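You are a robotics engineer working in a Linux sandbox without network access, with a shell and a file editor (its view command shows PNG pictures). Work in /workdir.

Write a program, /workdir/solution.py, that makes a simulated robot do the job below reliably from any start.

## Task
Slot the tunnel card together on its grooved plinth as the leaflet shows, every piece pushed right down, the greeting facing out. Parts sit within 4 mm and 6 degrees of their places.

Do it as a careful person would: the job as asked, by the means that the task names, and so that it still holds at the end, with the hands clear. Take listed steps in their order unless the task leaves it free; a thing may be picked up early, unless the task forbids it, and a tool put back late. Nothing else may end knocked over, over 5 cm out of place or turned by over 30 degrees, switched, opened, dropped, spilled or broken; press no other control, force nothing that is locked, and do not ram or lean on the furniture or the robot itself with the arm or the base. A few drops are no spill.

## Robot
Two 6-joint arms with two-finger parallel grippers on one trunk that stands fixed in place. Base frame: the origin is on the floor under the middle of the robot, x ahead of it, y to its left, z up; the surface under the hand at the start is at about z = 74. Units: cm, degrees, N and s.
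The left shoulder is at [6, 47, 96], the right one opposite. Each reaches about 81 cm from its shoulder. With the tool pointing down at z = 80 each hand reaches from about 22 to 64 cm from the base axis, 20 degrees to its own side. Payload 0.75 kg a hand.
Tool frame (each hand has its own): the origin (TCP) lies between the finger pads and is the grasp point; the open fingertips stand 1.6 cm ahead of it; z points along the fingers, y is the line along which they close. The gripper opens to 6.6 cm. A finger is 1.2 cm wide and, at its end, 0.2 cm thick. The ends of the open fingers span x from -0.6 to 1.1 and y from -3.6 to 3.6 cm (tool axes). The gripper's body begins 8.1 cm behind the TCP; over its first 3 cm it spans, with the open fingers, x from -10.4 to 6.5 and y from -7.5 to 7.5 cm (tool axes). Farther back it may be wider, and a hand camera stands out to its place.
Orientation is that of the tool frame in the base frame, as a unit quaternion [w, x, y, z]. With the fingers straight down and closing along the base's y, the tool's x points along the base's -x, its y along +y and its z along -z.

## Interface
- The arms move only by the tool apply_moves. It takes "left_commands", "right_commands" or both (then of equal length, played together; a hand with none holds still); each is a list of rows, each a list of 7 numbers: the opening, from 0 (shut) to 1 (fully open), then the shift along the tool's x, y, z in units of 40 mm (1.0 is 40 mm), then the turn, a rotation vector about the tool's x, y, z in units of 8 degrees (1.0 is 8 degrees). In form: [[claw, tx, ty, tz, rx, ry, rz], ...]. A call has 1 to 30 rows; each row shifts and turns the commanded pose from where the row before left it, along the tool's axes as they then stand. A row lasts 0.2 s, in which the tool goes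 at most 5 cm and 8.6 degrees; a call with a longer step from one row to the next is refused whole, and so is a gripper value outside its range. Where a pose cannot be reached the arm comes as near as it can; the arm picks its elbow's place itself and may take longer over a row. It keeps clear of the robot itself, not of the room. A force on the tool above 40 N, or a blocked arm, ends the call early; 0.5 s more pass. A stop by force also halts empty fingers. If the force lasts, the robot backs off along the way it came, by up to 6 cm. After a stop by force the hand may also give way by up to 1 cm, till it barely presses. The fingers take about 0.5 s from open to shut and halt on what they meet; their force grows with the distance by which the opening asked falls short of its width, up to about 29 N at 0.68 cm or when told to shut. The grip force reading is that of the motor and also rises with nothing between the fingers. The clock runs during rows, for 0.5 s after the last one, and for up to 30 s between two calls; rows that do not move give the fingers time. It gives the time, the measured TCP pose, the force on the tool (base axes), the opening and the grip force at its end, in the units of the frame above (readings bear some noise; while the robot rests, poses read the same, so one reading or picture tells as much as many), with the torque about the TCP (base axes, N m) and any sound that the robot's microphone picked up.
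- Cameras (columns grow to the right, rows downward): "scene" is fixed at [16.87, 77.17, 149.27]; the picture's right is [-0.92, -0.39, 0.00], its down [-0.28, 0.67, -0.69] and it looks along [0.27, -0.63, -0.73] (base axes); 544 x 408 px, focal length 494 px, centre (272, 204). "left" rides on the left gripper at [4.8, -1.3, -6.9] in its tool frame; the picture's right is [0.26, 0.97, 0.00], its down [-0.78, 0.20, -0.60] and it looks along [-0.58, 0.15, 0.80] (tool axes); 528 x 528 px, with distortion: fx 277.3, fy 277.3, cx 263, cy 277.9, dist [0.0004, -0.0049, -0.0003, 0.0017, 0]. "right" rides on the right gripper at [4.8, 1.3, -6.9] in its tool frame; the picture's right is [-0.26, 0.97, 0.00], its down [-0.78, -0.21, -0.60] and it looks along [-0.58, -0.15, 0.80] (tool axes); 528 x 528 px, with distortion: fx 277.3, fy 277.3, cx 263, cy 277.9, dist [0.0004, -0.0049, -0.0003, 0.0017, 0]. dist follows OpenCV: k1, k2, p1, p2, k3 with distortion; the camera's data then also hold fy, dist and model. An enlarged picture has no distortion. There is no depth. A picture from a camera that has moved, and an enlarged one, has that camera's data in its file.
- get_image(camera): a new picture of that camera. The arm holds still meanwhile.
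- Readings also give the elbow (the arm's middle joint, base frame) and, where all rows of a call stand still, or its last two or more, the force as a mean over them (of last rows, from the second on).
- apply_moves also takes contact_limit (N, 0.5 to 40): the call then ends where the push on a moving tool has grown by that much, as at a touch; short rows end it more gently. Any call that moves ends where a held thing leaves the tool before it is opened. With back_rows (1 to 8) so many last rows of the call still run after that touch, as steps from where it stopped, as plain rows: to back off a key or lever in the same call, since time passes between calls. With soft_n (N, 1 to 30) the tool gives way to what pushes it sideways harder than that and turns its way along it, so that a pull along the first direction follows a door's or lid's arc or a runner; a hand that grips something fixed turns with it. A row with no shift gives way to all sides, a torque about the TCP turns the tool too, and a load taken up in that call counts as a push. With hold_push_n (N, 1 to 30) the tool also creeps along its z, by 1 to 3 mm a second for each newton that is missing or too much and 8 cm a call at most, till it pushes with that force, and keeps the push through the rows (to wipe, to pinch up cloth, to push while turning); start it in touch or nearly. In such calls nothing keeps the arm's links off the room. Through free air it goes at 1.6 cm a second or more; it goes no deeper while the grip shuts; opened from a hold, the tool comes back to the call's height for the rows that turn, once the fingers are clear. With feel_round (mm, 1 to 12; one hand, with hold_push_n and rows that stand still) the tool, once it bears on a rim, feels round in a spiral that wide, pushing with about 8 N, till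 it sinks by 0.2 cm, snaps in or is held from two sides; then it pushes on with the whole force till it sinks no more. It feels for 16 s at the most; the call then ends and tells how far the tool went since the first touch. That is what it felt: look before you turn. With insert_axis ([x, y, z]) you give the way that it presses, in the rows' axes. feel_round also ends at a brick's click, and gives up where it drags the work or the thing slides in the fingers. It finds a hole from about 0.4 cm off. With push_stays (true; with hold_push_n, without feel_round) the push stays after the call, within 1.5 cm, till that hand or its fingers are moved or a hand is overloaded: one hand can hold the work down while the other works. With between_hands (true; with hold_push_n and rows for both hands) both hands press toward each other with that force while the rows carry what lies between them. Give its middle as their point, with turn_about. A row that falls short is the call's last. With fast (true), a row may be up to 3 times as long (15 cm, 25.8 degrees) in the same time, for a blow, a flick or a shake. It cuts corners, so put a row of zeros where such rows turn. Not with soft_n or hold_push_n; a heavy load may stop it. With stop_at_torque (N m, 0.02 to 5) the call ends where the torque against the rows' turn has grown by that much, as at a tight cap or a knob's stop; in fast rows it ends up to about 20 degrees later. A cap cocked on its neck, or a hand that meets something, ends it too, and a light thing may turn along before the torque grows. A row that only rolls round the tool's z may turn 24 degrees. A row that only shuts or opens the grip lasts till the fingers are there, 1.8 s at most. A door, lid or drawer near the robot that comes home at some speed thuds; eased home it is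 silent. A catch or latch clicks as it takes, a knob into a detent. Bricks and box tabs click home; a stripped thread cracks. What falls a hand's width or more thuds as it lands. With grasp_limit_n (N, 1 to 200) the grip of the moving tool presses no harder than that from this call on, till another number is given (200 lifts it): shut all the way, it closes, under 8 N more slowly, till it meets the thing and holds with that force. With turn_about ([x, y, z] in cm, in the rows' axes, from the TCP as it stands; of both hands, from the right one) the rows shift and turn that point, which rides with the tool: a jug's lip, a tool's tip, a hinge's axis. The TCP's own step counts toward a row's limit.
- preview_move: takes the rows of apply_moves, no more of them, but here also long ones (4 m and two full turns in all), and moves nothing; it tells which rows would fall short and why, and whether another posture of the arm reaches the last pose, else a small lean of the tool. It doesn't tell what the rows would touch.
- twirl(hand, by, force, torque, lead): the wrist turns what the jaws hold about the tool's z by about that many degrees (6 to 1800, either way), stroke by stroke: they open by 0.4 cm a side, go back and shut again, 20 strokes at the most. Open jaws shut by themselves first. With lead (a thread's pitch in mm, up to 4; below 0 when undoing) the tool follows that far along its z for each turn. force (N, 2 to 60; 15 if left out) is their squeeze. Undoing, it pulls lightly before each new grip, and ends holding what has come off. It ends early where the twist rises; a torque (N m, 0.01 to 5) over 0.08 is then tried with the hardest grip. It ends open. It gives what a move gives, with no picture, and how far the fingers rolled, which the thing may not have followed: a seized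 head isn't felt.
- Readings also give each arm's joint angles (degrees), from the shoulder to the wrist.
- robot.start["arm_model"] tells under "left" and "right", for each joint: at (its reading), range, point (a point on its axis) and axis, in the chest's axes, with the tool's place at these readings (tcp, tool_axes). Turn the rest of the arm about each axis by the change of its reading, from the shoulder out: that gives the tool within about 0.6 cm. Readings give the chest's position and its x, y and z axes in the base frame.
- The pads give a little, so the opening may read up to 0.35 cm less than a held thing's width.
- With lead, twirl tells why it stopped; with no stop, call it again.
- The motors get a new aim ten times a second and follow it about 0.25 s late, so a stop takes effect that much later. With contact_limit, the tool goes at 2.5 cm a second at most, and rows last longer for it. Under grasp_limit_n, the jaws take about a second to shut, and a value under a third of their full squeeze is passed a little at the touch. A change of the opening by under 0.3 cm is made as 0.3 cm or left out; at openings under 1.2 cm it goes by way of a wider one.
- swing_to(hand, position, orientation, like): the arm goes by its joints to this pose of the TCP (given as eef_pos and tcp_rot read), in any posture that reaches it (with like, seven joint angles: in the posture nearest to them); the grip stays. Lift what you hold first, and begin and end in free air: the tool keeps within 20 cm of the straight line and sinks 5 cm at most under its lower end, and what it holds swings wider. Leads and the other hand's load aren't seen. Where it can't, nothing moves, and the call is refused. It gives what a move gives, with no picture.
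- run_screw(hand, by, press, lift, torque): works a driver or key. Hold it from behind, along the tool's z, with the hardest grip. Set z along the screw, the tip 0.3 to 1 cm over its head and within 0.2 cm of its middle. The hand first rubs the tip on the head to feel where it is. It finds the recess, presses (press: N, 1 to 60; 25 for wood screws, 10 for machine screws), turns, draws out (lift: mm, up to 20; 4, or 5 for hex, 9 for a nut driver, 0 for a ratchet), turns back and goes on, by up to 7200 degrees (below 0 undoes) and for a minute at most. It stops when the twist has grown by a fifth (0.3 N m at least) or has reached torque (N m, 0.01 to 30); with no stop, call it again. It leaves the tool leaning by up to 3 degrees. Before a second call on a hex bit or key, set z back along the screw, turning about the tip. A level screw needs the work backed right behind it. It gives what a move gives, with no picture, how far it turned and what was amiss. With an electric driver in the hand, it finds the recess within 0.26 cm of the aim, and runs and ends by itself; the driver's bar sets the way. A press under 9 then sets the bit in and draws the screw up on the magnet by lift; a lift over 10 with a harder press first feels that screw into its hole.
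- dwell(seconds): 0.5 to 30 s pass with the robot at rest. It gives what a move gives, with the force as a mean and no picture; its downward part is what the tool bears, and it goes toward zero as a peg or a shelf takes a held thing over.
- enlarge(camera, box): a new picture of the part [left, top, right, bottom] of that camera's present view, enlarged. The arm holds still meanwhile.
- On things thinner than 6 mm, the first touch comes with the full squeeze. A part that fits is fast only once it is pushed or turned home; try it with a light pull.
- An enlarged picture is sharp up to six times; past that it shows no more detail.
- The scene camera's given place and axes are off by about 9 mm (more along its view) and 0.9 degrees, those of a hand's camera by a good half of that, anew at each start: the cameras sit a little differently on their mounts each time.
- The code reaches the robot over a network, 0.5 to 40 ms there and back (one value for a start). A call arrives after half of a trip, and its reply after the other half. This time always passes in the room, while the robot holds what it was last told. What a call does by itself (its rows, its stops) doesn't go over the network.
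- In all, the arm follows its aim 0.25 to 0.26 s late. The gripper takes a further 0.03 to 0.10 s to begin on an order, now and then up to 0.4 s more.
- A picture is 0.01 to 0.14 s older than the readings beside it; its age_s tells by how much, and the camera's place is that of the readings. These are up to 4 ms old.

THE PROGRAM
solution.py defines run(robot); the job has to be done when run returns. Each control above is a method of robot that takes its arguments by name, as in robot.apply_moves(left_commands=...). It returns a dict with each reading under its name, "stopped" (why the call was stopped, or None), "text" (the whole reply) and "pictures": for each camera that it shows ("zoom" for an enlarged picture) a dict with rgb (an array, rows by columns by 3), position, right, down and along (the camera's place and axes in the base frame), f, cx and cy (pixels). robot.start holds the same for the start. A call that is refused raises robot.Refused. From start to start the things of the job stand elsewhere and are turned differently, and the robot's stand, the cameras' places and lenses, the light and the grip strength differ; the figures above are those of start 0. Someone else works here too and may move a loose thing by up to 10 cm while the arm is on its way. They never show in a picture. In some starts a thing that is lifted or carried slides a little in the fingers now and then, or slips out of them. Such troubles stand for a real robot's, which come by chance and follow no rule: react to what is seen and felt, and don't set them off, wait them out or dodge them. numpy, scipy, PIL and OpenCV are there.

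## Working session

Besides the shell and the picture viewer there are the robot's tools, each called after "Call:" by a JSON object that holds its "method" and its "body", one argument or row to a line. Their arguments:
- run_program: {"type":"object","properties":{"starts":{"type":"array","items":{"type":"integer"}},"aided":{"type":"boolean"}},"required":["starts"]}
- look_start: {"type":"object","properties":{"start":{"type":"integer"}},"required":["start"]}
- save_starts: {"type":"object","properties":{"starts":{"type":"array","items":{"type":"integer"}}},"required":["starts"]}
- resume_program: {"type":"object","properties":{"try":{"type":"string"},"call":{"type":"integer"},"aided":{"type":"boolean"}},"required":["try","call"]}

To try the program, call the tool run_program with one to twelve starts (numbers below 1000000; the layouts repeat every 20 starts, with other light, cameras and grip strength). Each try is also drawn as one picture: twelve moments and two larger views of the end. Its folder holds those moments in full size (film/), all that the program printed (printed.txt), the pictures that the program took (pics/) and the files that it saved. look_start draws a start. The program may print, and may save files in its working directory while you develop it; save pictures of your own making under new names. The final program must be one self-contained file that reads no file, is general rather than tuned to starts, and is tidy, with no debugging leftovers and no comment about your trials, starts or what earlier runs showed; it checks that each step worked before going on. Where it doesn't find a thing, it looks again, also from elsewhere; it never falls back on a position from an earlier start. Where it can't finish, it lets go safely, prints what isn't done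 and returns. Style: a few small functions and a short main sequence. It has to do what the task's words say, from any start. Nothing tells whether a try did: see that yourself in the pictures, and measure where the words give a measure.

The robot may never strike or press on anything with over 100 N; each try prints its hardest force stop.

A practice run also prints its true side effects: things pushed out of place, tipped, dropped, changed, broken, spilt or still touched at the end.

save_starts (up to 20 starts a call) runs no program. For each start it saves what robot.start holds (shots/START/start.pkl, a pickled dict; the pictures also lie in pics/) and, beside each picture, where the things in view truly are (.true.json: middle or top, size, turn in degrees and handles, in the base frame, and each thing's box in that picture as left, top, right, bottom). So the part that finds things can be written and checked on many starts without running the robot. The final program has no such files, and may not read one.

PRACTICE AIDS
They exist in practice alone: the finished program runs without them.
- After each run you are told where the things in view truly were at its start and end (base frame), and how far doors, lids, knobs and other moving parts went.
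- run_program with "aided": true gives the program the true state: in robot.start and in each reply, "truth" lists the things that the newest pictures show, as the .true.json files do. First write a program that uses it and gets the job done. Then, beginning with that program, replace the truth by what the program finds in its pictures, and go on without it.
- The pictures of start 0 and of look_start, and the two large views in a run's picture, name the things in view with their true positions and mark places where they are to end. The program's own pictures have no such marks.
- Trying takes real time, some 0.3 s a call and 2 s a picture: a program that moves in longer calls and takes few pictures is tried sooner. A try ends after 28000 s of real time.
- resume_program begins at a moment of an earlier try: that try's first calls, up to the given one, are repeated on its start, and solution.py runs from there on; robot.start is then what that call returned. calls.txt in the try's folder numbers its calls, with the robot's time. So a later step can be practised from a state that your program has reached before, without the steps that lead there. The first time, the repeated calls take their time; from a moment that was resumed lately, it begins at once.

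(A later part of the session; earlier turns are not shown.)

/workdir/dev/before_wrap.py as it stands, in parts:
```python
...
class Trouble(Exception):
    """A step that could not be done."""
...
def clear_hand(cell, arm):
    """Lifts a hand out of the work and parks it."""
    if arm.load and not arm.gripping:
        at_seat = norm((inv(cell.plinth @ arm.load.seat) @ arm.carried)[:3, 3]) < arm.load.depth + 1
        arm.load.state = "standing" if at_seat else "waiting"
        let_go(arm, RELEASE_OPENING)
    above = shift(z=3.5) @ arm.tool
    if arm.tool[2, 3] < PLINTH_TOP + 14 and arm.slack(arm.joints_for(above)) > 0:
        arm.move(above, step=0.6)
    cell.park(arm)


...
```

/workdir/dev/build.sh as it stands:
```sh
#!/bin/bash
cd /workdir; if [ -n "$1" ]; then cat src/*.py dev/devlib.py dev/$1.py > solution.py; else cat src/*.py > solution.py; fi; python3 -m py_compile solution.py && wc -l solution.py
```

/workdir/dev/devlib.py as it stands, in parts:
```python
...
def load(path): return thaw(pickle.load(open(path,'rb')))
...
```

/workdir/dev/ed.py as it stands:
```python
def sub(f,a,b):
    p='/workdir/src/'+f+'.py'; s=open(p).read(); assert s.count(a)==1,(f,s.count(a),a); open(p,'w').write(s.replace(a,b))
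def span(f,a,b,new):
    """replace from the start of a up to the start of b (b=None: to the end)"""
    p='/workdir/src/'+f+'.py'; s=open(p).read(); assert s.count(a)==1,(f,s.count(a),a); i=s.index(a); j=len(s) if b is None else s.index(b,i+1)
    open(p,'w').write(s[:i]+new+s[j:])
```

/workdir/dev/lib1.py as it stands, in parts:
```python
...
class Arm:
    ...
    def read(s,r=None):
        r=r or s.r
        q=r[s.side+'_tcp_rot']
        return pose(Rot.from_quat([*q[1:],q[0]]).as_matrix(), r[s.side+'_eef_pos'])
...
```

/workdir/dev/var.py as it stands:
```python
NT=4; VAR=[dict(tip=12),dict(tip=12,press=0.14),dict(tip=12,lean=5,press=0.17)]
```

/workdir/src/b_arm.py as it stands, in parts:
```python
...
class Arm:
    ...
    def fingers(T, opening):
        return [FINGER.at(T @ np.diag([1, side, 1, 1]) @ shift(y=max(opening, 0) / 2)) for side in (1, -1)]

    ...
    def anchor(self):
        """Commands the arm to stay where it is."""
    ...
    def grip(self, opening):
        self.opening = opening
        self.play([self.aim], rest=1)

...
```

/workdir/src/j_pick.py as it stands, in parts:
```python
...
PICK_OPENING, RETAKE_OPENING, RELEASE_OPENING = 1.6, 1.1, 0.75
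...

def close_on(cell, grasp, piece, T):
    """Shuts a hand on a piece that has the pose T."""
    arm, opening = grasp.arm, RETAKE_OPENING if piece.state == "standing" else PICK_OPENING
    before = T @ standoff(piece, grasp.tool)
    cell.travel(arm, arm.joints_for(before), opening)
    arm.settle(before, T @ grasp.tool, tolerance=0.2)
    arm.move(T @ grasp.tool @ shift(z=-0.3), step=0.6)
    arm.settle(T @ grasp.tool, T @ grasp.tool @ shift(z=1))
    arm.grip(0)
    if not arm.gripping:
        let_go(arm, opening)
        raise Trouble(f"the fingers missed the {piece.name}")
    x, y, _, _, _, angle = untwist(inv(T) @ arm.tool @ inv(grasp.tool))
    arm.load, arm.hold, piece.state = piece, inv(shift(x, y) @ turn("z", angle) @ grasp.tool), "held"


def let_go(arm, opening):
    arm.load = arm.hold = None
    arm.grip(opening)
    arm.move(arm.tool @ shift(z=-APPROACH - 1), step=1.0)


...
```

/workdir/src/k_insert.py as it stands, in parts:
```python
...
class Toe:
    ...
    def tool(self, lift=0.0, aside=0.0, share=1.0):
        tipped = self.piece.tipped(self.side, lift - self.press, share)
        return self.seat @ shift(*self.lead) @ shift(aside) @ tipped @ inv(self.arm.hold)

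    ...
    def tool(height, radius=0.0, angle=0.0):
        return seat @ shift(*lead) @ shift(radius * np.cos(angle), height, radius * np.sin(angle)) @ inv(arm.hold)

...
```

Call:
{"method": "resume_program", "body": {
  "try": "103_start168",
  "call": 405
}}

```text
start 168: the program ran to its end; ended at 848 s after 7 calls; force stops 1, the hardest at 40 N; side effects: comb is still touched; picture: runs/107_start168/film.png
truly, at the start (base frame, cm): grooved plinth middle [40.8, 12.1, 76.3], turned -173.0 degrees; yellow back panel middle [46.8, 45.1, 80.7], turned -90.0 degrees; purple frame middle [36.9, -18.5, 80.7], turned -90.0 degrees; green frame middle [27.5, 45.1, 80.7], turned -90.0 degrees; pink frame middle [46.4, -18.5, 80.7], turned -90.0 degrees; white frame middle [37.0, 45.1, 80.7], turned -90.0 degrees; slotted strip middle [41.8, 30.1, 76.8], turned -90.0 degrees; slotted strip middle [32.3, 30.1, 76.8], turned -90.0 degrees; orange card butterfly middle [27.7, -15.7, 78.1], turned -90.0 degrees; blue card butterfly middle [27.7, -3.7, 78.1], turned -90.0 degrees; greeting plaque middle [39.7, -3.5, 76.9], turned -90.0 degrees; grey project board middle [36.8, 13.3, 75.1], turned -90.0 degrees; tunnel card leaflet middle [64.3, 13.5, 87.3], turned -85.0 degrees
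truly, at the end (base frame, cm): grooved plinth middle [31.7, 11.1, 76.3], turned -90.0 degrees; yellow back panel middle [37.5, 11.1, 81.9], turned -90.0 degrees; purple frame middle [35.7, 11.2, 81.9], turned -90.0 degrees; green frame middle [33.7, 11.1, 81.9], turned -90.0 degrees; pink frame middle [31.7, 11.2, 81.9], turned -90.0 degrees; white frame middle [29.6, 11.2, 81.9], turned -90.0 degrees; slotted strip middle [41.8, 30.0, 76.8], turned -90.0 degrees; slotted strip middle [32.2, 30.1, 76.8], turned -90.0 degrees; orange card butterfly middle [27.7, -15.7, 78.1], turned -90.0 degrees; blue card butterfly middle [27.7, -3.7, 78.1], turned -90.0 degrees; greeting plaque middle [39.7, -3.5, 76.9], turned -90.0 degrees; grey project board middle [36.7, 13.3, 75.1], turned -90.0 degrees; tunnel card leaflet middle [64.3, 13.5, 87.3], turned -85.0 degrees
shut 60 stopped in row 1 (left hand): the force on the tool passed its limit at 40 N (the readings are from after the stop); the commanded pose is now the measured one 0.13 32.8 [-0.6, -0.6, 1.0] 0.8000000000000682
shut 60 None 0.13 32.9 [-0.6, -0.3, -0.4] 0.900000000000091
shut 30 None 0.13 32.9 [-0.5, -0.7, -0.6] 0.8999999999999773
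shut 200 None 0.13 33.5 [0.0, -0.1, 0.8] 0.8999999999999773
```

```bash
cd /workdir; cat > dev/peek.py <<'EOF'
def run(robot):
    t=robot.start['time']
    for k,lim in enumerate((12,200,None,20,200,None,6,200)):
        r=robot.apply_moves(left_commands=[[0 if lim else 1.6/6.6,0,0,0,0,0,0]],**({'grasp_limit_n':lim} if lim else {}))
        print('shut',lim,r['stopped'],r['left_width'],r['left_finger_force'],r['left_wrist_force'],round(r['time']-t,1)); t=r['time']
EOF
dev/build.sh peek
```

```text
1747 solution.py
```

Call:
{"method": "resume_program", "body": {
  "try": "103_start168",
  "call": 405
}}

```text
start 168: the program ran to its end; ended at 850 s after 8 calls; force stops 0; side effects: comb is still touched; picture: runs/108_start168/film.png
truly, at the start (base frame, cm): grooved plinth middle [40.8, 12.1, 76.3], turned -173.0 degrees; yellow back panel middle [46.8, 45.1, 80.7], turned -90.0 degrees; purple frame middle [36.9, -18.5, 80.7], turned -90.0 degrees; green frame middle [27.5, 45.1, 80.7], turned -90.0 degrees; pink frame middle [46.4, -18.5, 80.7], turned -90.0 degrees; white frame middle [37.0, 45.1, 80.7], turned -90.0 degrees; slotted strip middle [41.8, 30.1, 76.8], turned -90.0 degrees; slotted strip middle [32.3, 30.1, 76.8], turned -90.0 degrees; orange card butterfly middle [27.7, -15.7, 78.1], turned -90.0 degrees; blue card butterfly middle [27.7, -3.7, 78.1], turned -90.0 degrees; greeting plaque middle [39.7, -3.5, 76.9], turned -90.0 degrees; grey project board middle [36.8, 13.3, 75.1], turned -90.0 degrees; tunnel card leaflet middle [64.3, 13.5, 87.3], turned -85.0 degrees
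truly, at the end (base frame, cm): grooved plinth middle [31.7, 11.1, 76.3], turned -90.0 degrees; yellow back panel middle [37.5, 11.1, 81.9], turned -90.0 degrees; purple frame middle [35.7, 11.2, 81.9], turned -90.0 degrees; green frame middle [33.7, 11.1, 81.9], turned -90.0 degrees; pink frame middle [31.7, 11.2, 81.9], turned -90.0 degrees; white frame middle [29.6, 11.2, 81.9], turned -90.0 degrees; slotted strip middle [41.8, 30.0, 76.8], turned -90.0 degrees; slotted strip middle [32.2, 30.1, 76.8], turned -90.0 degrees; orange card butterfly middle [27.7, -15.7, 78.1], turned -90.0 degrees; blue card butterfly middle [27.7, -3.7, 78.1], turned -90.0 degrees; greeting plaque middle [39.7, -3.5, 76.9], turned -90.0 degrees; grey project board middle [36.7, 13.3, 75.1], turned -90.0 degrees; tunnel card leaflet middle [64.3, 13.5, 87.3], turned -85.0 degrees
shut 12 None 0.17 12.2 [-6.6, 2.9, 3.2] 1.3
shut 200 None 0.17 12.4 [-7.0, 4.1, 3.9] 0.8
shut None None 1.57 0.1 [-5.3, 1.5, 1.1] 0.9
shut 20 None 0.13 32.9 [-4.8, 2.9, 4.4] 0.9
shut 200 None 0.13 33.0 [-4.1, 2.2, 4.7] 0.7
shut None None 1.64 0.1 [-3.7, 1.9, 2.1] 0.9
shut 6 None 0.19 8.1 [-3.6, 1.3, 3.3] 1.8
shut 200 None 0.13 33.3 [-5.0, 2.5, 3.3] 1.2
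```

```bash
cd /workdir; cat > /tmp/e.py <<'EOF'
exec(open('/workdir/dev/ed.py').read())
sub('j_pick','''def close_on(cell, grasp, piece, T):
''','''def shut(arm):
    """Shuts the fingers. Their jolt on a card may end the call, which does no harm if the hand has stayed put."""
    place = arm.tool[:3, 3]
    try:
        arm.grip(0)
    except Trouble:
        if norm(arm.tool[:3, 3] - place) > 0.5:
            raise
        arm.grip(0)


def close_on(cell, grasp, piece, T):
''')
sub('j_pick','''    arm.grip(0)
    if not arm.gripping:
''','''    shut(arm)
    if not arm.gripping:
''')
sub('z_main','''    """Lifts a hand out of the work and parks it."""
''','''    """Lifts a hand out of the work and parks it. It takes nothing along but a piece that it is known to hold."""
''')
sub('z_main','''        arm.load.state = "standing" if at_seat else "waiting"
        let_go(arm, RELEASE_OPENING)
''','''        arm.load.state = "standing" if at_seat else "waiting"
    if bool(arm.load) != arm.gripping:
        let_go(arm, RELEASE_OPENING)
''')
EOF
python3 /tmp/e.py; cat dev/mkres.sh; cat dev/res.py | tail -15; grep CHECKPOINT runs/102_start157/log.txt; grep -n "anchor" src/*.py
```

```text
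#!/bin/bash
# usage: mkres.sh TRY CK [N pieces] [extra file] -> builds solution.py that resumes from that checkpoint
cd /workdir; cat dev/full.py > dev/res.py; [ -n "$4" ] && cat dev/$4.py >> dev/res.py; cat >> dev/res.py <<F
def run(robot):
    cell=restore(robot,'/workdir/runs/$1/ck_$2.pkl'); PROXY[:]=[cell.robot]
    def job():
        try:
            for piece in [p for p in cell.pieces if p.state!='seated'][:${3:-1}]: persist(cell,seat,piece)
        except Trouble as t: print('Not done',t)
        persist(cell,withdraw)
    logged(job,robot)
F
dev/build.sh res; python3 -c "
import pickle; print('call',pickle.load(open('/workdir/runs/$1/ck_$2.pkl','rb'))['n'])"
    raise SystemExit
exec(open('/workdir/dev/var.py').read())
def run(robot):
    import glob
    def miss(f):
        d=pickle.load(open(f,'rb')); r=max((a['reply'] for a in d['arms']),key=lambda r:r['time'])
        return sum(norm(np.subtract(r[s+'_eef_pos'],robot.start[s+'_eef_pos'])) for s in ('left','right'))+abs(r['time']-robot.start['time'])/50
    f=min((f for f in glob.glob('/workdir/runs/*/ck_*.pkl') if int(f.split('/')[3][:3])>=39),key=miss); print(f[14:],round(miss(f),2))
    cell=restore(robot,f); PROXY[:]=[cell.robot]
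    def job():
        try:
            for piece in [p for p in cell.pieces if p.state!='seated'][:1]: persist(cell,seat,piece)
        except Trouble as t: print('Not done',t)
        persist(cell,withdraw)
    logged(job,robot)
CHECKPOINT yello 163
CHECKPOINT purpl 204
CHECKPOINT green 253
CHECKPOINT pink 304
CHECKPOINT white 354
CHECKPOINT left 400
CHECKPOINT right 441
CHECKPOINT orang 482
CHECKPOINT blue 543
CHECKPOINT greet 584
CHECKPOINT left2 637
CHECKPOINT right2 642
src/b_arm.py:132:                self.anchor()
src/b_arm.py:135:    def anchor(self):
```

```bash
cd /workdir; cat > dev/inject.py <<'EOF'
_shut=shut; COUNT=[0]
def shut(arm):
    COUNT[0]+=1
    if COUNT[0]==1:
        real=arm.robot._r.apply_moves; P=arm.robot
        def once(**k):
            del P.__dict__['apply_moves']; r=dict(P.apply_moves(**k)); r['stopped']='FAKE'; return r
        P.__dict__['apply_moves']=once
    _shut(arm); print('SHUT',COUNT[0],arm.width)
    if COUNT[0]==2: arm.anchor(); raise Trouble('FAKE stop with a moved hand')
EOF
dev/mkres.sh 102_start157 left 2 inject
```

```text
1855 solution.py
call 400
```

Call:
{"method": "resume_program", "body": {
  "try": "102_start157",
  "call": 400,
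  "aided": true
}}

```text
start 157: the program ran to its end; ended at 1113 s after 109 calls; force stops 0; side effects: none; picture: runs/109_start157/film.png
truly, at the start (base frame, cm): grooved plinth middle [43.9, 3.4, 76.3], turned 43.0 degrees; yellow back panel middle [52.5, 35.3, 80.7], turned -92.0 degrees; purple frame middle [40.3, -27.9, 80.7], turned -92.0 degrees; green frame middle [33.2, 36.0, 80.7], turned -92.0 degrees; pink frame middle [49.8, -28.2, 80.7], turned -92.0 degrees; white frame middle [42.7, 35.7, 80.7], turned -92.0 degrees; slotted strip middle [46.9, 20.5, 76.8], turned -92.0 degrees; slotted strip middle [37.4, 20.8, 76.8], turned -92.0 degrees; orange card butterfly middle [31.2, -24.7, 78.1], turned -92.0 degrees; blue card butterfly middle [31.7, -12.7, 78.1], turned -92.0 degrees; greeting plaque middle [43.7, -13.0, 76.9], turned -92.0 degrees; grey project board middle [41.3, 3.9, 75.1], turned -92.0 degrees; tunnel card leaflet middle [71.4, 0.7, 87.3], turned -89.0 degrees
truly, at the end (base frame, cm): grooved plinth middle [33.8, 1.6, 76.3], turned -94.0 degrees; yellow back panel middle [39.5, 1.3, 81.9], turned -94.0 degrees; purple frame middle [37.5, 1.4, 81.9], turned -94.0 degrees; green frame middle [35.5, 1.6, 81.9], turned -94.0 degrees; pink frame middle [33.5, 1.7, 81.9], turned -94.0 degrees; white frame middle [31.5, 1.8, 81.9], turned -94.0 degrees; slotted strip middle [35.2, -3.6, 87.3], turned -4.0 degrees; slotted strip middle [35.9, 6.8, 87.3], turned -4.0 degrees; orange card butterfly middle [31.2, -24.7, 78.1], turned -92.0 degrees; blue card butterfly middle [31.6, -12.7, 78.1], turned -92.0 degrees; greeting plaque middle [43.6, -12.9, 76.9], turned -92.0 degrees
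FAKE stop with a moved hand.
yel 0.14 pur 0.11 gre 0.16 pin 0.13 whi 0.12 lef 0.21[-0.19 -0.07 -0.  ] rig 0.06 ora 31.93 blu 9.68 gre 21.91
```

```bash
cd /workdir; cut -c1-170 runs/109_start157/log.txt
```

```text
CHECKPOINT left 400

== left strip waiting l-0.6/+10c 0.45 0 0 400
L 0.86 [ 0.04 -0.06 -0.03  0.25 -0.04  0.12]
L 0.97 [-0.01  0.03  0.07 -0.87 -0.07  0.04]
settle [0.09 0.   0.14] 1 [ 0.09 -0.1   0.14]
settle [ 0.1  -0.04 -0.2 ] 2 [0.03 0.01 0.03]

RAISED play < grip < shut < shut < close_on < w < pick 412
SHUT 1 0.14
closed [0.04 0.02 0.04] 0.14 413
P 0.92 0.73 [-0.01  0.03  0.01] P 0.94 0.82 [-0.01  0.    0.13] 0.65 0.64 0.64 d [ 0.02  0.07 -0.01  0.25  0.19  1.33] at [-0.26  5.42 -0.22  2.26  0.28  0.29] 422
P 0.95 0.8 [-0.    0.   -0.02] 0.68 0.68 0.67 d [0.07 0.01 0.   0.06 0.1  0.22] at [-0.19  2.2  -0.16  1.2   0.53 -0.46] 426
[-0.04  1.61  0.09][0.05 1.32 0.16][-0.09  0.83  0.05][-0.02  0.49  0.11][ 0.13  0.49 -0.06][-0.06  0.19  0.  ][0.05 0.04 0.02]P 0.94 0.76 [-0.   -0.    0.01] 0.66 0.66 0
c [ 0.08  0.08 -0.03]P 0.94 0.74 [ 0.01 -0.03 -0.06] 0.50 0.51 d [-0.08  0.03 -0.03 -0.73  0.18 -0.18] INSPECT [-0.08  0.05 -0.02 -0.08  0.01 -0.05] seated 446
CHECKPOINT right 446

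== right strip waiting l+0.6/-20h 0.54 0 0 446
L 0.72 [ 0.   -0.14 -0.02  0.27 -0.07  0.2 ]
L 0.93 [ 0.    0.06  0.02  0.33 -0.1   0.04]
settle [ 0.31 -0.02  0.  ] 1 [0.01 0.   0.01]
settle [ 0.07 -0.13 -0.26] 3 [0.04 0.01 0.04]
SHUT 2 0.14

RAISED shut < close_on < w < pick < put_in < seat < seat 459
Setback: FAKE stop with a moved hand.
board [ 41.64   4.59 -91.42] 0.75
CHECKPOINT right2 472

== right strip waiting l+0.6/-20h 0.54 0 0 472
L 0.98 [-0.02  0.04 -0.04  0.18 -0.02  0.04]
L 0.93 [ 0.08  0.05 -0.01  0.51 -0.2   0.01]
settle [ 0.14 -0.13  0.35] 2 [0.04 0.08 0.06]
settle [-0.02 -0.05 -0.28] 1 [-0.06  0.    0.04]
SHUT 3 0.14
closed [-0.09  0.05  0.02] 0.14 480
P 0.88 0.75 [-0.05 -0.09  0.03] P 0.93 0.83 [ 0.01 -0.02  0.02] 0.61 0.61 0.59 d [ 0.05 -0.03 -0.01 -0.1   0.28 -0.28] at [ 0.01  5.99 -0.02  0.72 -0.03 -0.85] 488
P 0.89 0.72 [-0.    0.02  0.  ] 0.60 0.60 0.60 d [-0.06  0.01 -0.01  0.05  0.14 -0.08] at [-0.06  3.11 -0.04  0.19 -0.04 -0.35] 492
[-0.03  1.61  0.04][-0.03  1.29  0.1 ][-0.05  0.85  0.15][-0.1   0.42  0.11][-0.07  0.05  0.15]P 0.86 0.71 [-0.01  0.   -0.  ] 0.81 0.79 0.79 d [ 0.12 -0.02  0.02 -0.11 -
c [-0.04  0.43  0.19]P 0.86 0.71 [ 0.    0.   -0.01] 0.71 0.70 d [ 0.01 -0.01 -0.01 -0.03  0.05 -0.15] INSPECT [ 0.01  0.   -0.    0.01 -0.03 -0.01] seated 506
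REPORT yel 0.14 pur 0.11 gre 0.16 pin 0.13 whi 0.12 lef 0.21[-0.19 -0.07 -0.  ] rig 0.06 ora 31.93 blu 9.68 gre 21.91
```

```bash
cd /workdir; dev/build.sh; cp solution.py dev/final_1900.py; md5sum solution.py; awk 'length>120' solution.py | wc -l; grep -n -i -E "truth|pickle|open\(|FAKE|debug" solution.py
```

```text
1700 solution.py
101dc5d3a2bc9772513ab5d7e1614cab  solution.py
0
```

Call:
{"method": "run_program", "body": {
  "starts": [177,178,179,180,181,182,183,184,185,186,187,188]
}}

```text
start 177: the program ran to its end; ended at 1395 s after 679 calls; force stops 0; side effects: none; picture: runs/110_start177/film.png
truly, at the start (base frame, cm): grooved plinth middle [43.9, 3.4, 76.3], turned 43.0 degrees; yellow back panel middle [52.5, 35.3, 80.7], turned -92.0 degrees; purple frame middle [40.3, -27.9, 80.7], turned -92.0 degrees; green frame middle [33.2, 36.0, 80.7], turned -92.0 degrees; pink frame middle [49.8, -28.2, 80.7], turned -92.0 degrees; white frame middle [42.7, 35.7, 80.7], turned -92.0 degrees; slotted strip middle [46.9, 20.5, 76.8], turned -92.0 degrees; slotted strip middle [37.4, 20.8, 76.8], turned -92.0 degrees; orange card butterfly middle [31.2, -24.7, 78.1], turned -92.0 degrees; blue card butterfly middle [31.7, -12.7, 78.1], turned -92.0 degrees; greeting plaque middle [43.7, -13.0, 76.9], turned -92.0 degrees; grey project board middle [41.3, 3.9, 75.1], turned -92.0 degrees; tunnel card leaflet middle [71.4, 0.7, 87.3], turned -89.0 degrees
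truly, at the end (base frame, cm): grooved plinth middle [34.7, 1.5, 76.3], turned -94.0 degrees; yellow back panel middle [40.5, 1.1, 81.9], turned -94.0 degrees; purple frame middle [38.5, 1.3, 81.9], turned -94.0 degrees; green frame middle [36.5, 1.4, 81.9], turned -94.0 degrees; pink frame middle [34.5, 1.5, 81.9], turned -94.0 degrees; white frame middle [32.5, 1.6, 81.9], turned -94.0 degrees; slotted strip middle [36.8, 6.5, 87.3], turned 177.0 degrees; slotted strip middle [36.2, -3.8, 87.3], turned 177.0 degrees; orange card butterfly middle [30.9, 7.1, 79.3], turned -94.0 degrees; blue card butterfly middle [30.2, -3.5, 79.3], turned -93.0 degrees; greeting plaque middle [28.5, 1.9, 78.1], turned -93.0 degrees

start 178: the program ran to its end; ended at 1362 s after 661 calls; force stops 0; side effects: none; picture: runs/110_start178/film.png
truly, at the start (base frame, cm): grooved plinth middle [40.7, 8.7, 76.3], turned 77.0 degrees; yellow back panel middle [55.7, 41.5, 80.7], turned -89.0 degrees; purple frame middle [46.8, -22.3, 80.7], turned -89.0 degrees; green frame middle [36.4, 41.2, 80.7], turned -89.0 degrees; pink frame middle [56.3, -22.1, 80.7], turned -89.0 degrees; white frame middle [45.9, 41.3, 80.7], turned -89.0 degrees; slotted strip middle [50.9, 26.4, 76.8], turned -89.0 degrees; slotted strip middle [41.4, 26.3, 76.8], turned -89.0 degrees; orange card butterfly middle [37.6, -19.6, 78.1], turned -89.0 degrees; blue card butterfly middle [37.4, -7.6, 78.1], turned -89.0 degrees; greeting plaque middle [49.4, -7.2, 76.9], turned -89.0 degrees; grey project board middle [46.1, 9.5, 75.1], turned -89.0 degrees; tunnel card leaflet middle [75.4, 8.1, 87.3], turned -83.0 degrees
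truly, at the end (base frame, cm): grooved plinth middle [39.3, 5.1, 76.3], turned -85.0 degrees; yellow back panel middle [45.1, 5.6, 81.9], turned -85.0 degrees; purple frame middle [43.1, 5.5, 81.9], turned -85.0 degrees; green frame middle [41.1, 5.3, 81.9], turned -85.0 degrees; pink frame middle [39.1, 5.0, 81.9], turned -85.0 degrees; white frame middle [37.1, 4.9, 81.9], turned -85.0 degrees; slotted strip middle [41.6, 0.0, 87.3], turned 6.0 degrees; slotted strip middle [40.6, 10.4, 87.3], turned -174.0 degrees; orange card butterfly middle [34.7, 10.0, 79.3], turned -85.0 degrees; blue card butterfly middle [35.6, -0.5, 79.3], turned -85.0 degrees; greeting plaque middle [33.1, 4.6, 78.1], turned -85.0 degrees

start 179: the program ran to its end; ended at 1495 s after 685 calls; force stops 1, the hardest at 40 N; side effects: none; picture: runs/110_start179/film.png
truly, at the start (base frame, cm): grooved plinth middle [38.7, 13.5, 76.3], turned 30.0 degrees; yellow back panel middle [52.3, 45.4, 80.7], turned -91.0 degrees; purple frame middle [41.8, -18.0, 80.7], turned -91.0 degrees; green frame middle [33.0, 45.7, 80.7], turned -91.0 degrees; pink frame middle [51.2, -18.1, 80.7], turned -91.0 degrees; white frame middle [42.5, 45.6, 80.7], turned -91.0 degrees; slotted strip middle [47.1, 30.5, 76.8], turned -91.0 degrees; slotted strip middle [37.6, 30.6, 76.8], turned -91.0 degrees; orange card butterfly middle [32.6, -15.1, 78.1], turned -91.0 degrees; blue card butterfly middle [32.7, -3.1, 78.1], turned -91.0 degrees; greeting plaque middle [44.7, -3.1, 76.9], turned -91.0 degrees; grey project board middle [41.9, 13.8, 75.1], turned -91.0 degrees; tunnel card leaflet middle [71.3, 13.1, 87.3], turned -81.0 degrees
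truly, at the end (base frame, cm): grooved plinth middle [36.1, 10.8, 76.3], turned -91.0 degrees; yellow back panel middle [42.1, 10.6, 81.9], turned -91.0 degrees; purple frame middle [40.1, 10.7, 81.9], turned -91.0 degrees; green frame middle [38.1, 10.7, 81.9], turned -91.0 degrees; pink frame middle [36.1, 10.7, 81.9], turned -91.0 degrees; white frame middle [34.1, 10.7, 81.9], turned -91.0 degrees; slotted strip middle [38.5, 15.9, 87.3], turned -1.0 degrees; slotted strip middle [38.2, 5.5, 87.3], turned -1.0 degrees; orange card butterfly middle [33.0, 16.1, 80.1], turned -91.0 degrees; blue card butterfly middle [32.7, -3.1, 78.1], turned -91.0 degrees; greeting plaque middle [44.7, -3.1, 76.9], turned -91.0 degrees; grey project board middle [41.9, 13.8, 75.1], turned -91.0 degrees
Setback: the orange butterfly is not seen in its place.
Setback: the fingers missed the orange butterfly.
Setback: the fingers missed the orange butterfly.
Setback: the fingers missed the orange butterfly.
Setback: the orange butterfly is not seen in its place.
Setback: the fingers missed the orange butterfly.
Not done: orange butterfly, blue butterfly, greeting plaque

start 180: the program ran to its end; ended at 1476 s after 671 calls; force stops 0; side effects: none; picture: runs/110_start180/film.png
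truly, at the start (base frame, cm): grooved plinth middle [43.7, 11.2, 76.3], turned 87.0 degrees; yellow back panel middle [50.7, 45.0, 80.7], turned -90.0 degrees; purple frame middle [41.3, -18.6, 80.7], turned -90.0 degrees; green frame middle [31.4, 44.9, 80.7], turned -90.0 degrees; pink frame middle [50.8, -18.6, 80.7], turned -90.0 degrees; white frame middle [40.9, 45.0, 80.7], turned -90.0 degrees; slotted strip middle [45.8, 30.0, 76.8], turned -90.0 degrees; slotted strip middle [36.3, 30.0, 76.8], turned -90.0 degrees; orange card butterfly middle [32.0, -15.9, 78.1], turned -90.0 degrees; blue card butterfly middle [32.0, -3.9, 78.1], turned -90.0 degrees; greeting plaque middle [44.0, -3.6, 76.9], turned -90.0 degrees; grey project board middle [40.9, 13.2, 75.1], turned -90.0 degrees
truly, at the end (base frame, cm): grooved plinth middle [35.5, 10.8, 76.3], turned -88.0 degrees; yellow back panel middle [41.3, 11.0, 81.9], turned -88.0 degrees; purple frame middle [39.3, 10.9, 81.9], turned -88.0 degrees; green frame middle [37.3, 10.9, 81.9], turned -88.0 degrees; pink frame middle [35.3, 10.8, 81.9], turned -88.0 degrees; white frame middle [33.3, 10.8, 81.9], turned -88.0 degrees; slotted strip middle [37.2, 16.1, 87.3], turned 2.0 degrees; slotted strip middle [37.5, 5.7, 87.3], turned 2.0 degrees; orange card butterfly middle [31.2, 16.0, 79.3], turned -88.0 degrees; blue card butterfly middle [31.5, 5.4, 79.3], turned -88.0 degrees; greeting plaque middle [29.3, 10.6, 78.1], turned -89.0 degrees; grey project board middle [40.7, 13.2, 75.1], turned -89.0 degrees

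start 181: the program ran to its end; ended at 1529 s after 714 calls; force stops 0; side effects: none; picture: runs/110_start181/film.png
truly, at the start (base frame, cm): grooved plinth middle [37.3, 6.7, 76.3], turned 90.0 degrees; purple frame middle [39.6, -22.8, 80.7], turned -91.0 degrees; green frame middle [31.6, 41.0, 80.7], turned -91.0 degrees; pink frame middle [49.1, -23.0, 80.7], turned -91.0 degrees; white frame middle [41.1, 40.8, 80.7], turned -91.0 degrees; slotted strip middle [45.5, 25.7, 76.8], turned -91.0 degrees; slotted strip middle [36.0, 25.9, 76.8], turned -91.0 degrees; orange card butterfly middle [30.5, -19.8, 78.1], turned -91.0 degrees; blue card butterfly middle [30.7, -7.8, 78.1], turned -91.0 degrees; greeting plaque middle [42.7, -7.9, 76.9], turned -91.0 degrees; grey project board middle [40.1, 9.0, 75.1], turned -91.0 degrees; tunnel card leaflet middle [70.9, 7.5, 87.3], turned -87.0 degrees
truly, at the end (base frame, cm): grooved plinth middle [34.2, 5.9, 76.3], turned -89.0 degrees; yellow back panel middle [40.1, 6.0, 81.9], turned -90.0 degrees; purple frame middle [38.0, 6.0, 81.9], turned -90.0 degrees; green frame middle [36.0, 6.0, 81.9], turned -90.0 degrees; pink frame middle [34.0, 6.0, 81.9], turned -90.0 degrees; white frame middle [32.1, 5.9, 81.9], turned -89.0 degrees; slotted strip middle [36.1, 0.8, 87.3], turned -179.0 degrees; slotted strip middle [36.0, 11.2, 87.3], turned 1.0 degrees; orange card butterfly middle [30.0, 11.2, 79.3], turned -89.0 degrees; blue card butterfly middle [30.1, 0.6, 79.3], turned -89.0 degrees; greeting plaque middle [28.1, 5.9, 78.1], turned -89.0 degrees

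start 182: the program ran to its end; ended at 1210 s after 625 calls; force stops 0; side effects: none; picture: runs/110_start182/film.png
truly, at the start (base frame, cm): grooved plinth middle [41.8, 6.6, 76.3], turned -83.0 degrees; yellow back panel middle [46.5, 40.1, 80.7], turned -90.0 degrees; purple frame middle [37.3, -23.6, 80.7], turned -90.0 degrees; green frame middle [27.2, 39.9, 80.7], turned -90.0 degrees; pink frame middle [46.8, -23.5, 80.7], turned -90.0 degrees; white frame middle [36.7, 40.0, 80.7], turned -90.0 degrees; slotted strip middle [41.6, 25.0, 76.8], turned -90.0 degrees; slotted strip middle [32.1, 24.9, 76.8], turned -90.0 degrees; orange card butterfly middle [28.0, -20.9, 78.1], turned -90.0 degrees; blue card butterfly middle [27.9, -8.9, 78.1], turned -90.0 degrees; greeting plaque middle [39.9, -8.6, 76.9], turned -90.0 degrees; grey project board middle [36.8, 8.2, 75.1], turned -90.0 degrees; tunnel card leaflet middle [64.9, -1.5, 87.3], turned -84.0 degrees
truly, at the end (base frame, cm): grooved plinth middle [34.9, 5.3, 76.3], turned -89.0 degrees; yellow back panel middle [40.7, 5.3, 81.9], turned -89.0 degrees; purple frame middle [38.7, 5.3, 81.9], turned -89.0 degrees; green frame middle [36.7, 5.3, 81.9], turned -89.0 degrees; pink frame middle [34.7, 5.3, 81.9], turned -89.0 degrees; white frame middle [32.7, 5.3, 81.9], turned -89.0 degrees; slotted strip middle [36.6, 10.5, 87.3], turned 1.0 degrees; slotted strip middle [36.7, 0.1, 87.3], turned 1.0 degrees; orange card butterfly middle [30.7, 10.6, 79.3], turned -89.0 degrees; blue card butterfly middle [30.8, 0.0, 79.3], turned -89.0 degrees; greeting plaque middle [28.7, 5.3, 78.1], turned -89.0 degrees

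start 183: the program ran to its end; ended at 1286 s after 601 calls; force stops 0; side effects: none; picture: runs/110_start183/film.png
truly, at the start (base frame, cm): grooved plinth middle [33.7, 16.6, 76.3], turned -5.0 degrees; yellow back panel middle [48.0, 50.3, 80.7], turned -90.0 degrees; purple frame middle [38.2, -13.3, 80.7], turned -90.0 degrees; green frame middle [28.7, 50.3, 80.7], turned -90.0 degrees; pink frame middle [47.7, -13.3, 80.7], turned -90.0 degrees; white frame middle [38.2, 50.3, 80.7], turned -90.0 degrees; slotted strip middle [43.0, 35.3, 76.8], turned -90.0 degrees; slotted strip middle [33.5, 35.3, 76.8], turned -90.0 degrees; orange card butterfly middle [29.0, -10.5, 78.1], turned -90.0 degrees; blue card butterfly middle [29.0, 1.5, 78.1], turned -90.0 degrees; greeting plaque middle [41.0, 1.7, 76.9], turned -90.0 degrees; grey project board middle [38.0, 18.5, 75.1], turned -90.0 degrees; tunnel card leaflet middle [64.0, 17.3, 87.3], turned -91.0 degrees
truly, at the end (base frame, cm): grooved plinth middle [35.3, 15.2, 76.3], turned -89.0 degrees; yellow back panel middle [41.1, 15.2, 81.9], turned -89.0 degrees; purple frame middle [39.1, 15.2, 81.9], turned -89.0 degrees; green frame middle [37.1, 15.2, 81.9], turned -89.0 degrees; pink frame middle [35.1, 15.2, 81.9], turned -89.0 degrees; white frame middle [33.1, 15.1, 81.9], turned -89.0 degrees; slotted strip middle [37.2, 10.0, 87.3], turned 1.0 degrees; slotted strip middle [37.0, 20.4, 87.3], turned 1.0 degrees; orange card butterfly middle [31.0, 20.4, 79.3], turned -89.0 degrees; blue card butterfly middle [31.2, 9.8, 79.3], turned -89.0 degrees; greeting plaque middle [29.1, 15.0, 78.1], turned -89.0 degrees; grey project board middle [38.0, 18.5, 75.1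], turned -90.0 degrees

start 184: the program ran to its end; ended at 1211 s after 639 calls; force stops 0; side effects: none; picture: runs/110_start184/film.png
truly, at the start (base frame, cm): grooved plinth middle [46.8, 4.4, 76.3], turned -91.0 degrees; yellow back panel middle [56.4, 36.0, 80.7], turned -91.0 degrees; purple frame middle [45.4, -27.4, 80.7], turned -91.0 degrees; green frame middle [37.1, 36.4, 80.7], turned -91.0 degrees; pink frame middle [54.9, -27.6, 80.7], turned -91.0 degrees; white frame middle [46.6, 36.2, 80.7], turned -91.0 degrees; slotted strip middle [51.1, 21.1, 76.8], turned -91.0 degrees; slotted strip middle [41.6, 21.3, 76.8], turned -91.0 degrees; orange card butterfly middle [36.2, -24.4, 78.1], turned -91.0 degrees; blue card butterfly middle [36.5, -12.4, 78.1], turned -91.0 degrees; greeting plaque middle [48.5, -12.5, 76.9], turned -91.0 degrees; grey project board middle [45.8, 4.4, 75.1], turned -91.0 degrees
truly, at the end (base frame, cm): grooved plinth middle [39.4, 2.2, 76.3], turned -85.0 degrees; yellow back panel middle [45.2, 2.8, 81.9], turned -85.0 degrees; purple frame middle [43.2, 2.6, 81.9], turned -85.0 degrees; green frame middle [41.2, 2.4, 81.9], turned -85.0 degrees; pink frame middle [39.2, 2.2, 81.9], turned -85.0 degrees; white frame middle [37.2, 2.1, 81.9], turned -85.0 degrees; slotted strip middle [41.6, -2.7, 87.3], turned 5.0 degrees; slotted strip middle [40.7, 7.6, 87.3], turned 5.0 degrees; orange card butterfly middle [34.7, 7.2, 79.3], turned -84.0 degrees; blue card butterfly middle [35.7, -3.4, 79.3], turned -85.0 degrees; greeting plaque middle [33.2, 1.7, 78.1], turned -85.0 degrees

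start 185: the program ran to its end; ended at 1371 s after 674 calls; force stops 0; side effects: none; picture: runs/110_start185/film.png
truly, at the start (base frame, cm): grooved plinth middle [36.1, 3.3, 76.3], turned 101.0 degrees; yellow back panel middle [51.7, 36.2, 80.7], turned -90.0 degrees; purple frame middle [41.9, -27.4, 80.7], turned -90.0 degrees; green frame middle [32.4, 36.2, 80.7], turned -90.0 degrees; pink frame middle [51.4, -27.4, 80.7], turned -90.0 degrees; white frame middle [41.9, 36.2, 80.7], turned -90.0 degrees; slotted strip middle [46.7, 21.2, 76.8], turned -90.0 degrees; slotted strip middle [37.2, 21.2, 76.8], turned -90.0 degrees; orange card butterfly middle [32.7, -24.6, 78.1], turned -90.0 degrees; blue card butterfly middle [32.7, -12.6, 78.1], turned -90.0 degrees; greeting plaque middle [44.7, -12.4, 76.9], turned -90.0 degrees; grey project board middle [41.7, 4.4, 75.1], turned -90.0 degrees; tunnel card leaflet middle [70.5, -2.9, 87.3], turned -83.0 degrees
truly, at the end (base frame, cm): grooved plinth middle [35.1, 1.9, 76.3], turned -90.0 degrees; yellow back panel middle [40.9, 2.0, 81.9], turned -90.0 degrees; purple frame middle [38.9, 2.0, 81.9], turned -90.0 degrees; green frame middle [36.9, 2.0, 81.9], turned -90.0 degrees; pink frame middle [34.9, 2.0, 81.9], turned -90.0 degrees; white frame middle [32.9, 2.0, 81.9], turned -90.0 degrees; slotted strip middle [36.9, -3.2, 87.3], turned -180.0 degrees; slotted strip middle [36.8, 7.1, 87.3], turned -180.0 degrees; orange card butterfly middle [30.9, 7.3, 79.3], turned -90.0 degrees; blue card butterfly middle [30.9, -3.4, 79.3], turned -89.0 degrees; greeting plaque middle [28.8, 1.9, 78.1], turned -90.0 degrees

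start 186: the program ran to its end; ended at 1272 s after 647 calls; force stops 0; side effects: none; picture: runs/110_start186/film.png
truly, at the start (base frame, cm): grooved plinth middle [38.4, 9.2, 76.3], turned -90.0 degrees; yellow back panel middle [47.6, 41.0, 80.7], turned -90.0 degrees; purple frame middle [37.4, -22.6, 80.7], turned -90.0 degrees; green frame middle [28.3, 41.1, 80.7], turned -90.0 degrees; pink frame middle [46.9, -22.6, 80.7], turned -90.0 degrees; white frame middle [37.8, 41.0, 80.7], turned -90.0 degrees; slotted strip middle [42.5, 26.0, 76.8], turned -90.0 degrees; slotted strip middle [33.0, 26.1, 76.8], turned -90.0 degrees; orange card butterfly middle [28.2, -19.7, 78.1], turned -90.0 degrees; blue card butterfly middle [28.3, -7.7, 78.1], turned -90.0 degrees; greeting plaque middle [40.3, -7.6, 76.9], turned -90.0 degrees; grey project board middle [37.4, 9.2, 75.1], turned -90.0 degrees; tunnel card leaflet middle [63.8, 7.4, 87.3], turned -93.0 degrees
truly, at the end (base frame, cm): grooved plinth middle [35.1, 6.2, 76.3], turned -92.0 degrees; yellow back panel middle [40.9, 6.1, 81.9], turned -92.0 degrees; purple frame middle [38.9, 6.2, 81.9], turned -92.0 degrees; green frame middle [36.9, 6.2, 81.9], turned -92.0 degrees; pink frame middle [34.9, 6.3, 81.9], turned -92.0 degrees; white frame middle [32.9, 6.4, 81.9], turned -92.0 degrees; slotted strip middle [37.2, 11.4, 87.3], turned -2.0 degrees; slotted strip middle [36.8, 1.1, 87.3], turned -2.0 degrees; orange card butterfly middle [31.1, 11.8, 79.3], turned -92.0 degrees; blue card butterfly middle [30.7, 1.1, 79.3], turned -92.0 degrees; greeting plaque middle [28.9, 6.4, 78.1], turned -92.0 degrees

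start 187: the program ran to its end; ended at 1308 s after 620 calls; force stops 0; side effects: none; picture: runs/110_start187/film.png
truly, at the start (base frame, cm): grooved plinth middle [40.5, 17.9, 76.3], turned 170.0 degrees; yellow back panel middle [51.4, 51.0, 80.7], turned -91.0 degrees; purple frame middle [40.9, -12.5, 80.7], turned -91.0 degrees; green frame middle [32.1, 51.2, 80.7], turned -91.0 degrees; pink frame middle [50.4, -12.6, 80.7], turned -91.0 degrees; white frame middle [41.6, 51.1, 80.7], turned -91.0 degrees; slotted strip middle [46.3, 36.1, 76.8], turned -91.0 degrees; slotted strip middle [36.8, 36.2, 76.8], turned -91.0 degrees; orange card butterfly middle [31.8, -9.6, 78.1], turned -91.0 degrees; blue card butterfly middle [31.9, 2.4, 78.1], turned -91.0 degrees; greeting plaque middle [43.9, 2.5, 76.9], turned -91.0 degrees; grey project board middle [41.1, 19.3, 75.1], turned -91.0 degrees; tunnel card leaflet middle [72.5, 14.6, 87.3], turned -97.0 degrees
truly, at the end (base frame, cm): grooved plinth middle [33.8, 16.8, 76.3], turned -91.0 degrees; yellow back panel middle [39.6, 16.8, 81.9], turned -91.0 degrees; purple frame middle [37.6, 16.8, 81.9], turned -91.0 degrees; green frame middle [35.6, 16.9, 81.9], turned -91.0 degrees; pink frame middle [33.6, 16.9, 81.9], turned -91.0 degrees; white frame middle [31.6, 16.9, 81.9], turned -91.0 degrees; slotted strip middle [35.5, 11.7, 87.3], turned -1.0 degrees; slotted strip middle [35.7, 22.0, 87.3], turned -1.0 degrees; orange card butterfly middle [29.7, 22.2, 79.3], turned -91.0 degrees; blue card butterfly middle [29.5, 11.6, 79.3], turned -91.0 degrees; greeting plaque middle [27.6, 16.8, 78.1], turned -91.0 degrees; grey project board middle [41.0, 19.3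, 75.1], turned -91.0 degrees

start 188: the program ran to its end; ended at 1274 s after 595 calls; force stops 0; side effects: none; picture: runs/110_start188/film.png
truly, at the start (base frame, cm): grooved plinth middle [40.8, 12.1, 76.3], turned -173.0 degrees; yellow back panel middle [46.8, 45.1, 80.7], turned -90.0 degrees; purple frame middle [36.9, -18.5, 80.7], turned -90.0 degrees; green frame middle [27.5, 45.1, 80.7], turned -90.0 degrees; pink frame middle [46.4, -18.5, 80.7], turned -90.0 degrees; white frame middle [37.0, 45.1, 80.7], turned -90.0 degrees; slotted strip middle [41.8, 30.1, 76.8], turned -90.0 degrees; slotted strip middle [32.3, 30.1, 76.8], turned -90.0 degrees; orange card butterfly middle [27.7, -15.7, 78.1], turned -90.0 degrees; blue card butterfly middle [27.7, -3.7, 78.1], turned -90.0 degrees; greeting plaque middle [39.7, -3.5, 76.9], turned -90.0 degrees; grey project board middle [36.8, 13.3, 75.1], turned -90.0 degrees; tunnel card leaflet middle [64.3, 13.5, 87.3], turned -85.0 degrees
truly, at the end (base frame, cm): grooved plinth middle [31.4, 11.2, 76.3], turned -93.0 degrees; yellow back panel middle [37.2, 11.0, 81.9], turned -93.0 degrees; purple frame middle [35.2, 11.1, 81.9], turned -93.0 degrees; green frame middle [33.2, 11.2, 81.9], turned -93.0 degrees; pink frame middle [31.2, 11.3, 81.9], turned -93.0 degrees; white frame middle [29.2, 11.4, 81.9], turned -93.0 degrees; slotted strip middle [32.9, 6.0, 87.3], turned -3.0 degrees; slotted strip middle [33.5, 16.4, 87.3], turned -3.0 degrees; orange card butterfly middle [27.5, 16.8, 79.3], turned -93.0 degrees; blue card butterfly middle [26.9, 6.1, 79.3], turned -93.0 degrees; greeting plaque middle [25.2, 11.5, 78.1], turned -93.0 degrees; grey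 project board middle [36.7, 13.2, 75.1], turned -90.0 degrees
```

```bash
cd /workdir; d=runs/110_start179; grep -n swing $d/calls.txt; awk '{print $1,$2,substr($4,1,1)}' $d/calls.txt | sed -n 500,600p | tr '\n' ';'; echo; python3 - <<'EOF'
import glob,os
d='/workdir/runs/110_start179/'
en=[int(l.split()[0]) for l in open(d+'calls.txt') if 'enlarge' in l or 'get_image' in l]
ps=sorted(glob.glob(d+'pics/*.png'))
print(len(en),len(ps)); ps=ps[-len(en):]
print([(n,os.path.basename(p)[:3]) for n,p in zip(en,ps) if n>480])
EOF
```

```text
510:510 1088.9 s swing_to
500 1075.1 a;501 1076.6 a;502 1078.2 a;503 1079.9 a;504 1081.4 a;505 1082.9 a;506 1084.4 a;507 1086.0 a;508 1087.5 a;509 1088.2 a;510 1088.9 s;511 1094.7 a;512 1097.4 a;513 1128.3 a;514 1133.4 a;515 1133.4 e;516 1140.5 a;517 1141.5 a;518 1141.5 e;519 1141.5 e;520 1143.7 a;521 1144.7 a;522 1144.7 e;523 1144.7 e;524 1146.6 a;525 1148.1 a;526 1149.6 a;527 1150.7 a;528 1153.4 a;529 1154.3 a;530 1155.0 a;531 1155.9 a;532 1156.9 a;533 1157.9 a;534 1158.8 a;535 1158.8 e;536 1158.9 e;537 1160.7 a;538 1161.6 a;539 1161.6 e;540 1161.7 e;541 1163.5 a;542 1164.6 a;543 1167.1 a;544 1167.8 a;545 1168.8 a;546 1169.7 a;547 1170.6 a;548 1171.5 a;549 1172.7 a;550 1172.7 e;551 1172.7 e;552 1174.5 a;553 1175.4 a;554 1175.4 e;555 1175.5 e;556 1177.3 a;557 1178.4 a;558 1180.9 a;559 1183.5 a;560 1186.0 a;561 1188.5 a;562 1191.0 a;563 1193.6 a;564 1196.1 a;565 1198.7 a;566 1201.2 a;567 1203.7 a;568 1206.0 a;569 1206.8 a;570 1207.9 a;571 1208.8 a;572 1209.7 a;573 1210.7 a;574 1211.8 a;575 1211.8 e;576 1211.9 e;577 1213.5 a;578 1215.4 a;579 1217.0 a;580 1217.0 e;581 1218.9 a;582 1225.1 a;583 1231.8 a;584 1234.9 a;585 1239.7 a;586 1239.7 e;587 1244.2 a;588 1244.2 e;589 1249.6 a;590 1255.2 a;591 1255.2 e;592 1260.5 a;593 1266.1 a;594 1266.1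 e;595 1270.6 a;596 1276.8 a;597 1278.3 a;598 1280.0 a;599 1281.6 a;600 1283.1 a;
153 156
[(489, '540'), (490, '541'), (494, '545'), (497, '548'), (515, '567'), (518, '571'), (519, '572'), (522, '575'), (523, '576'), (535, '588'), (536, '589'), (539, '592'), (540, '593'), (550, '603'), (551, '604'), (554, '607'), (555, '608'), (575, '629'), (576, '630'), (580, '634'), (586, '640'), (588, '642'), (591, '645'), (594, '649'), (607, '662'), (609, '664'), (612, '667'), (615, '670'), (630, '686'), (632, '688'), (635, '691'), (638, '694'), (651, '708'), (653, '710'), (656, '713'), (659, '716'), (662, '719'), (664, '721'), (667, '724'), (670, '727')]
```

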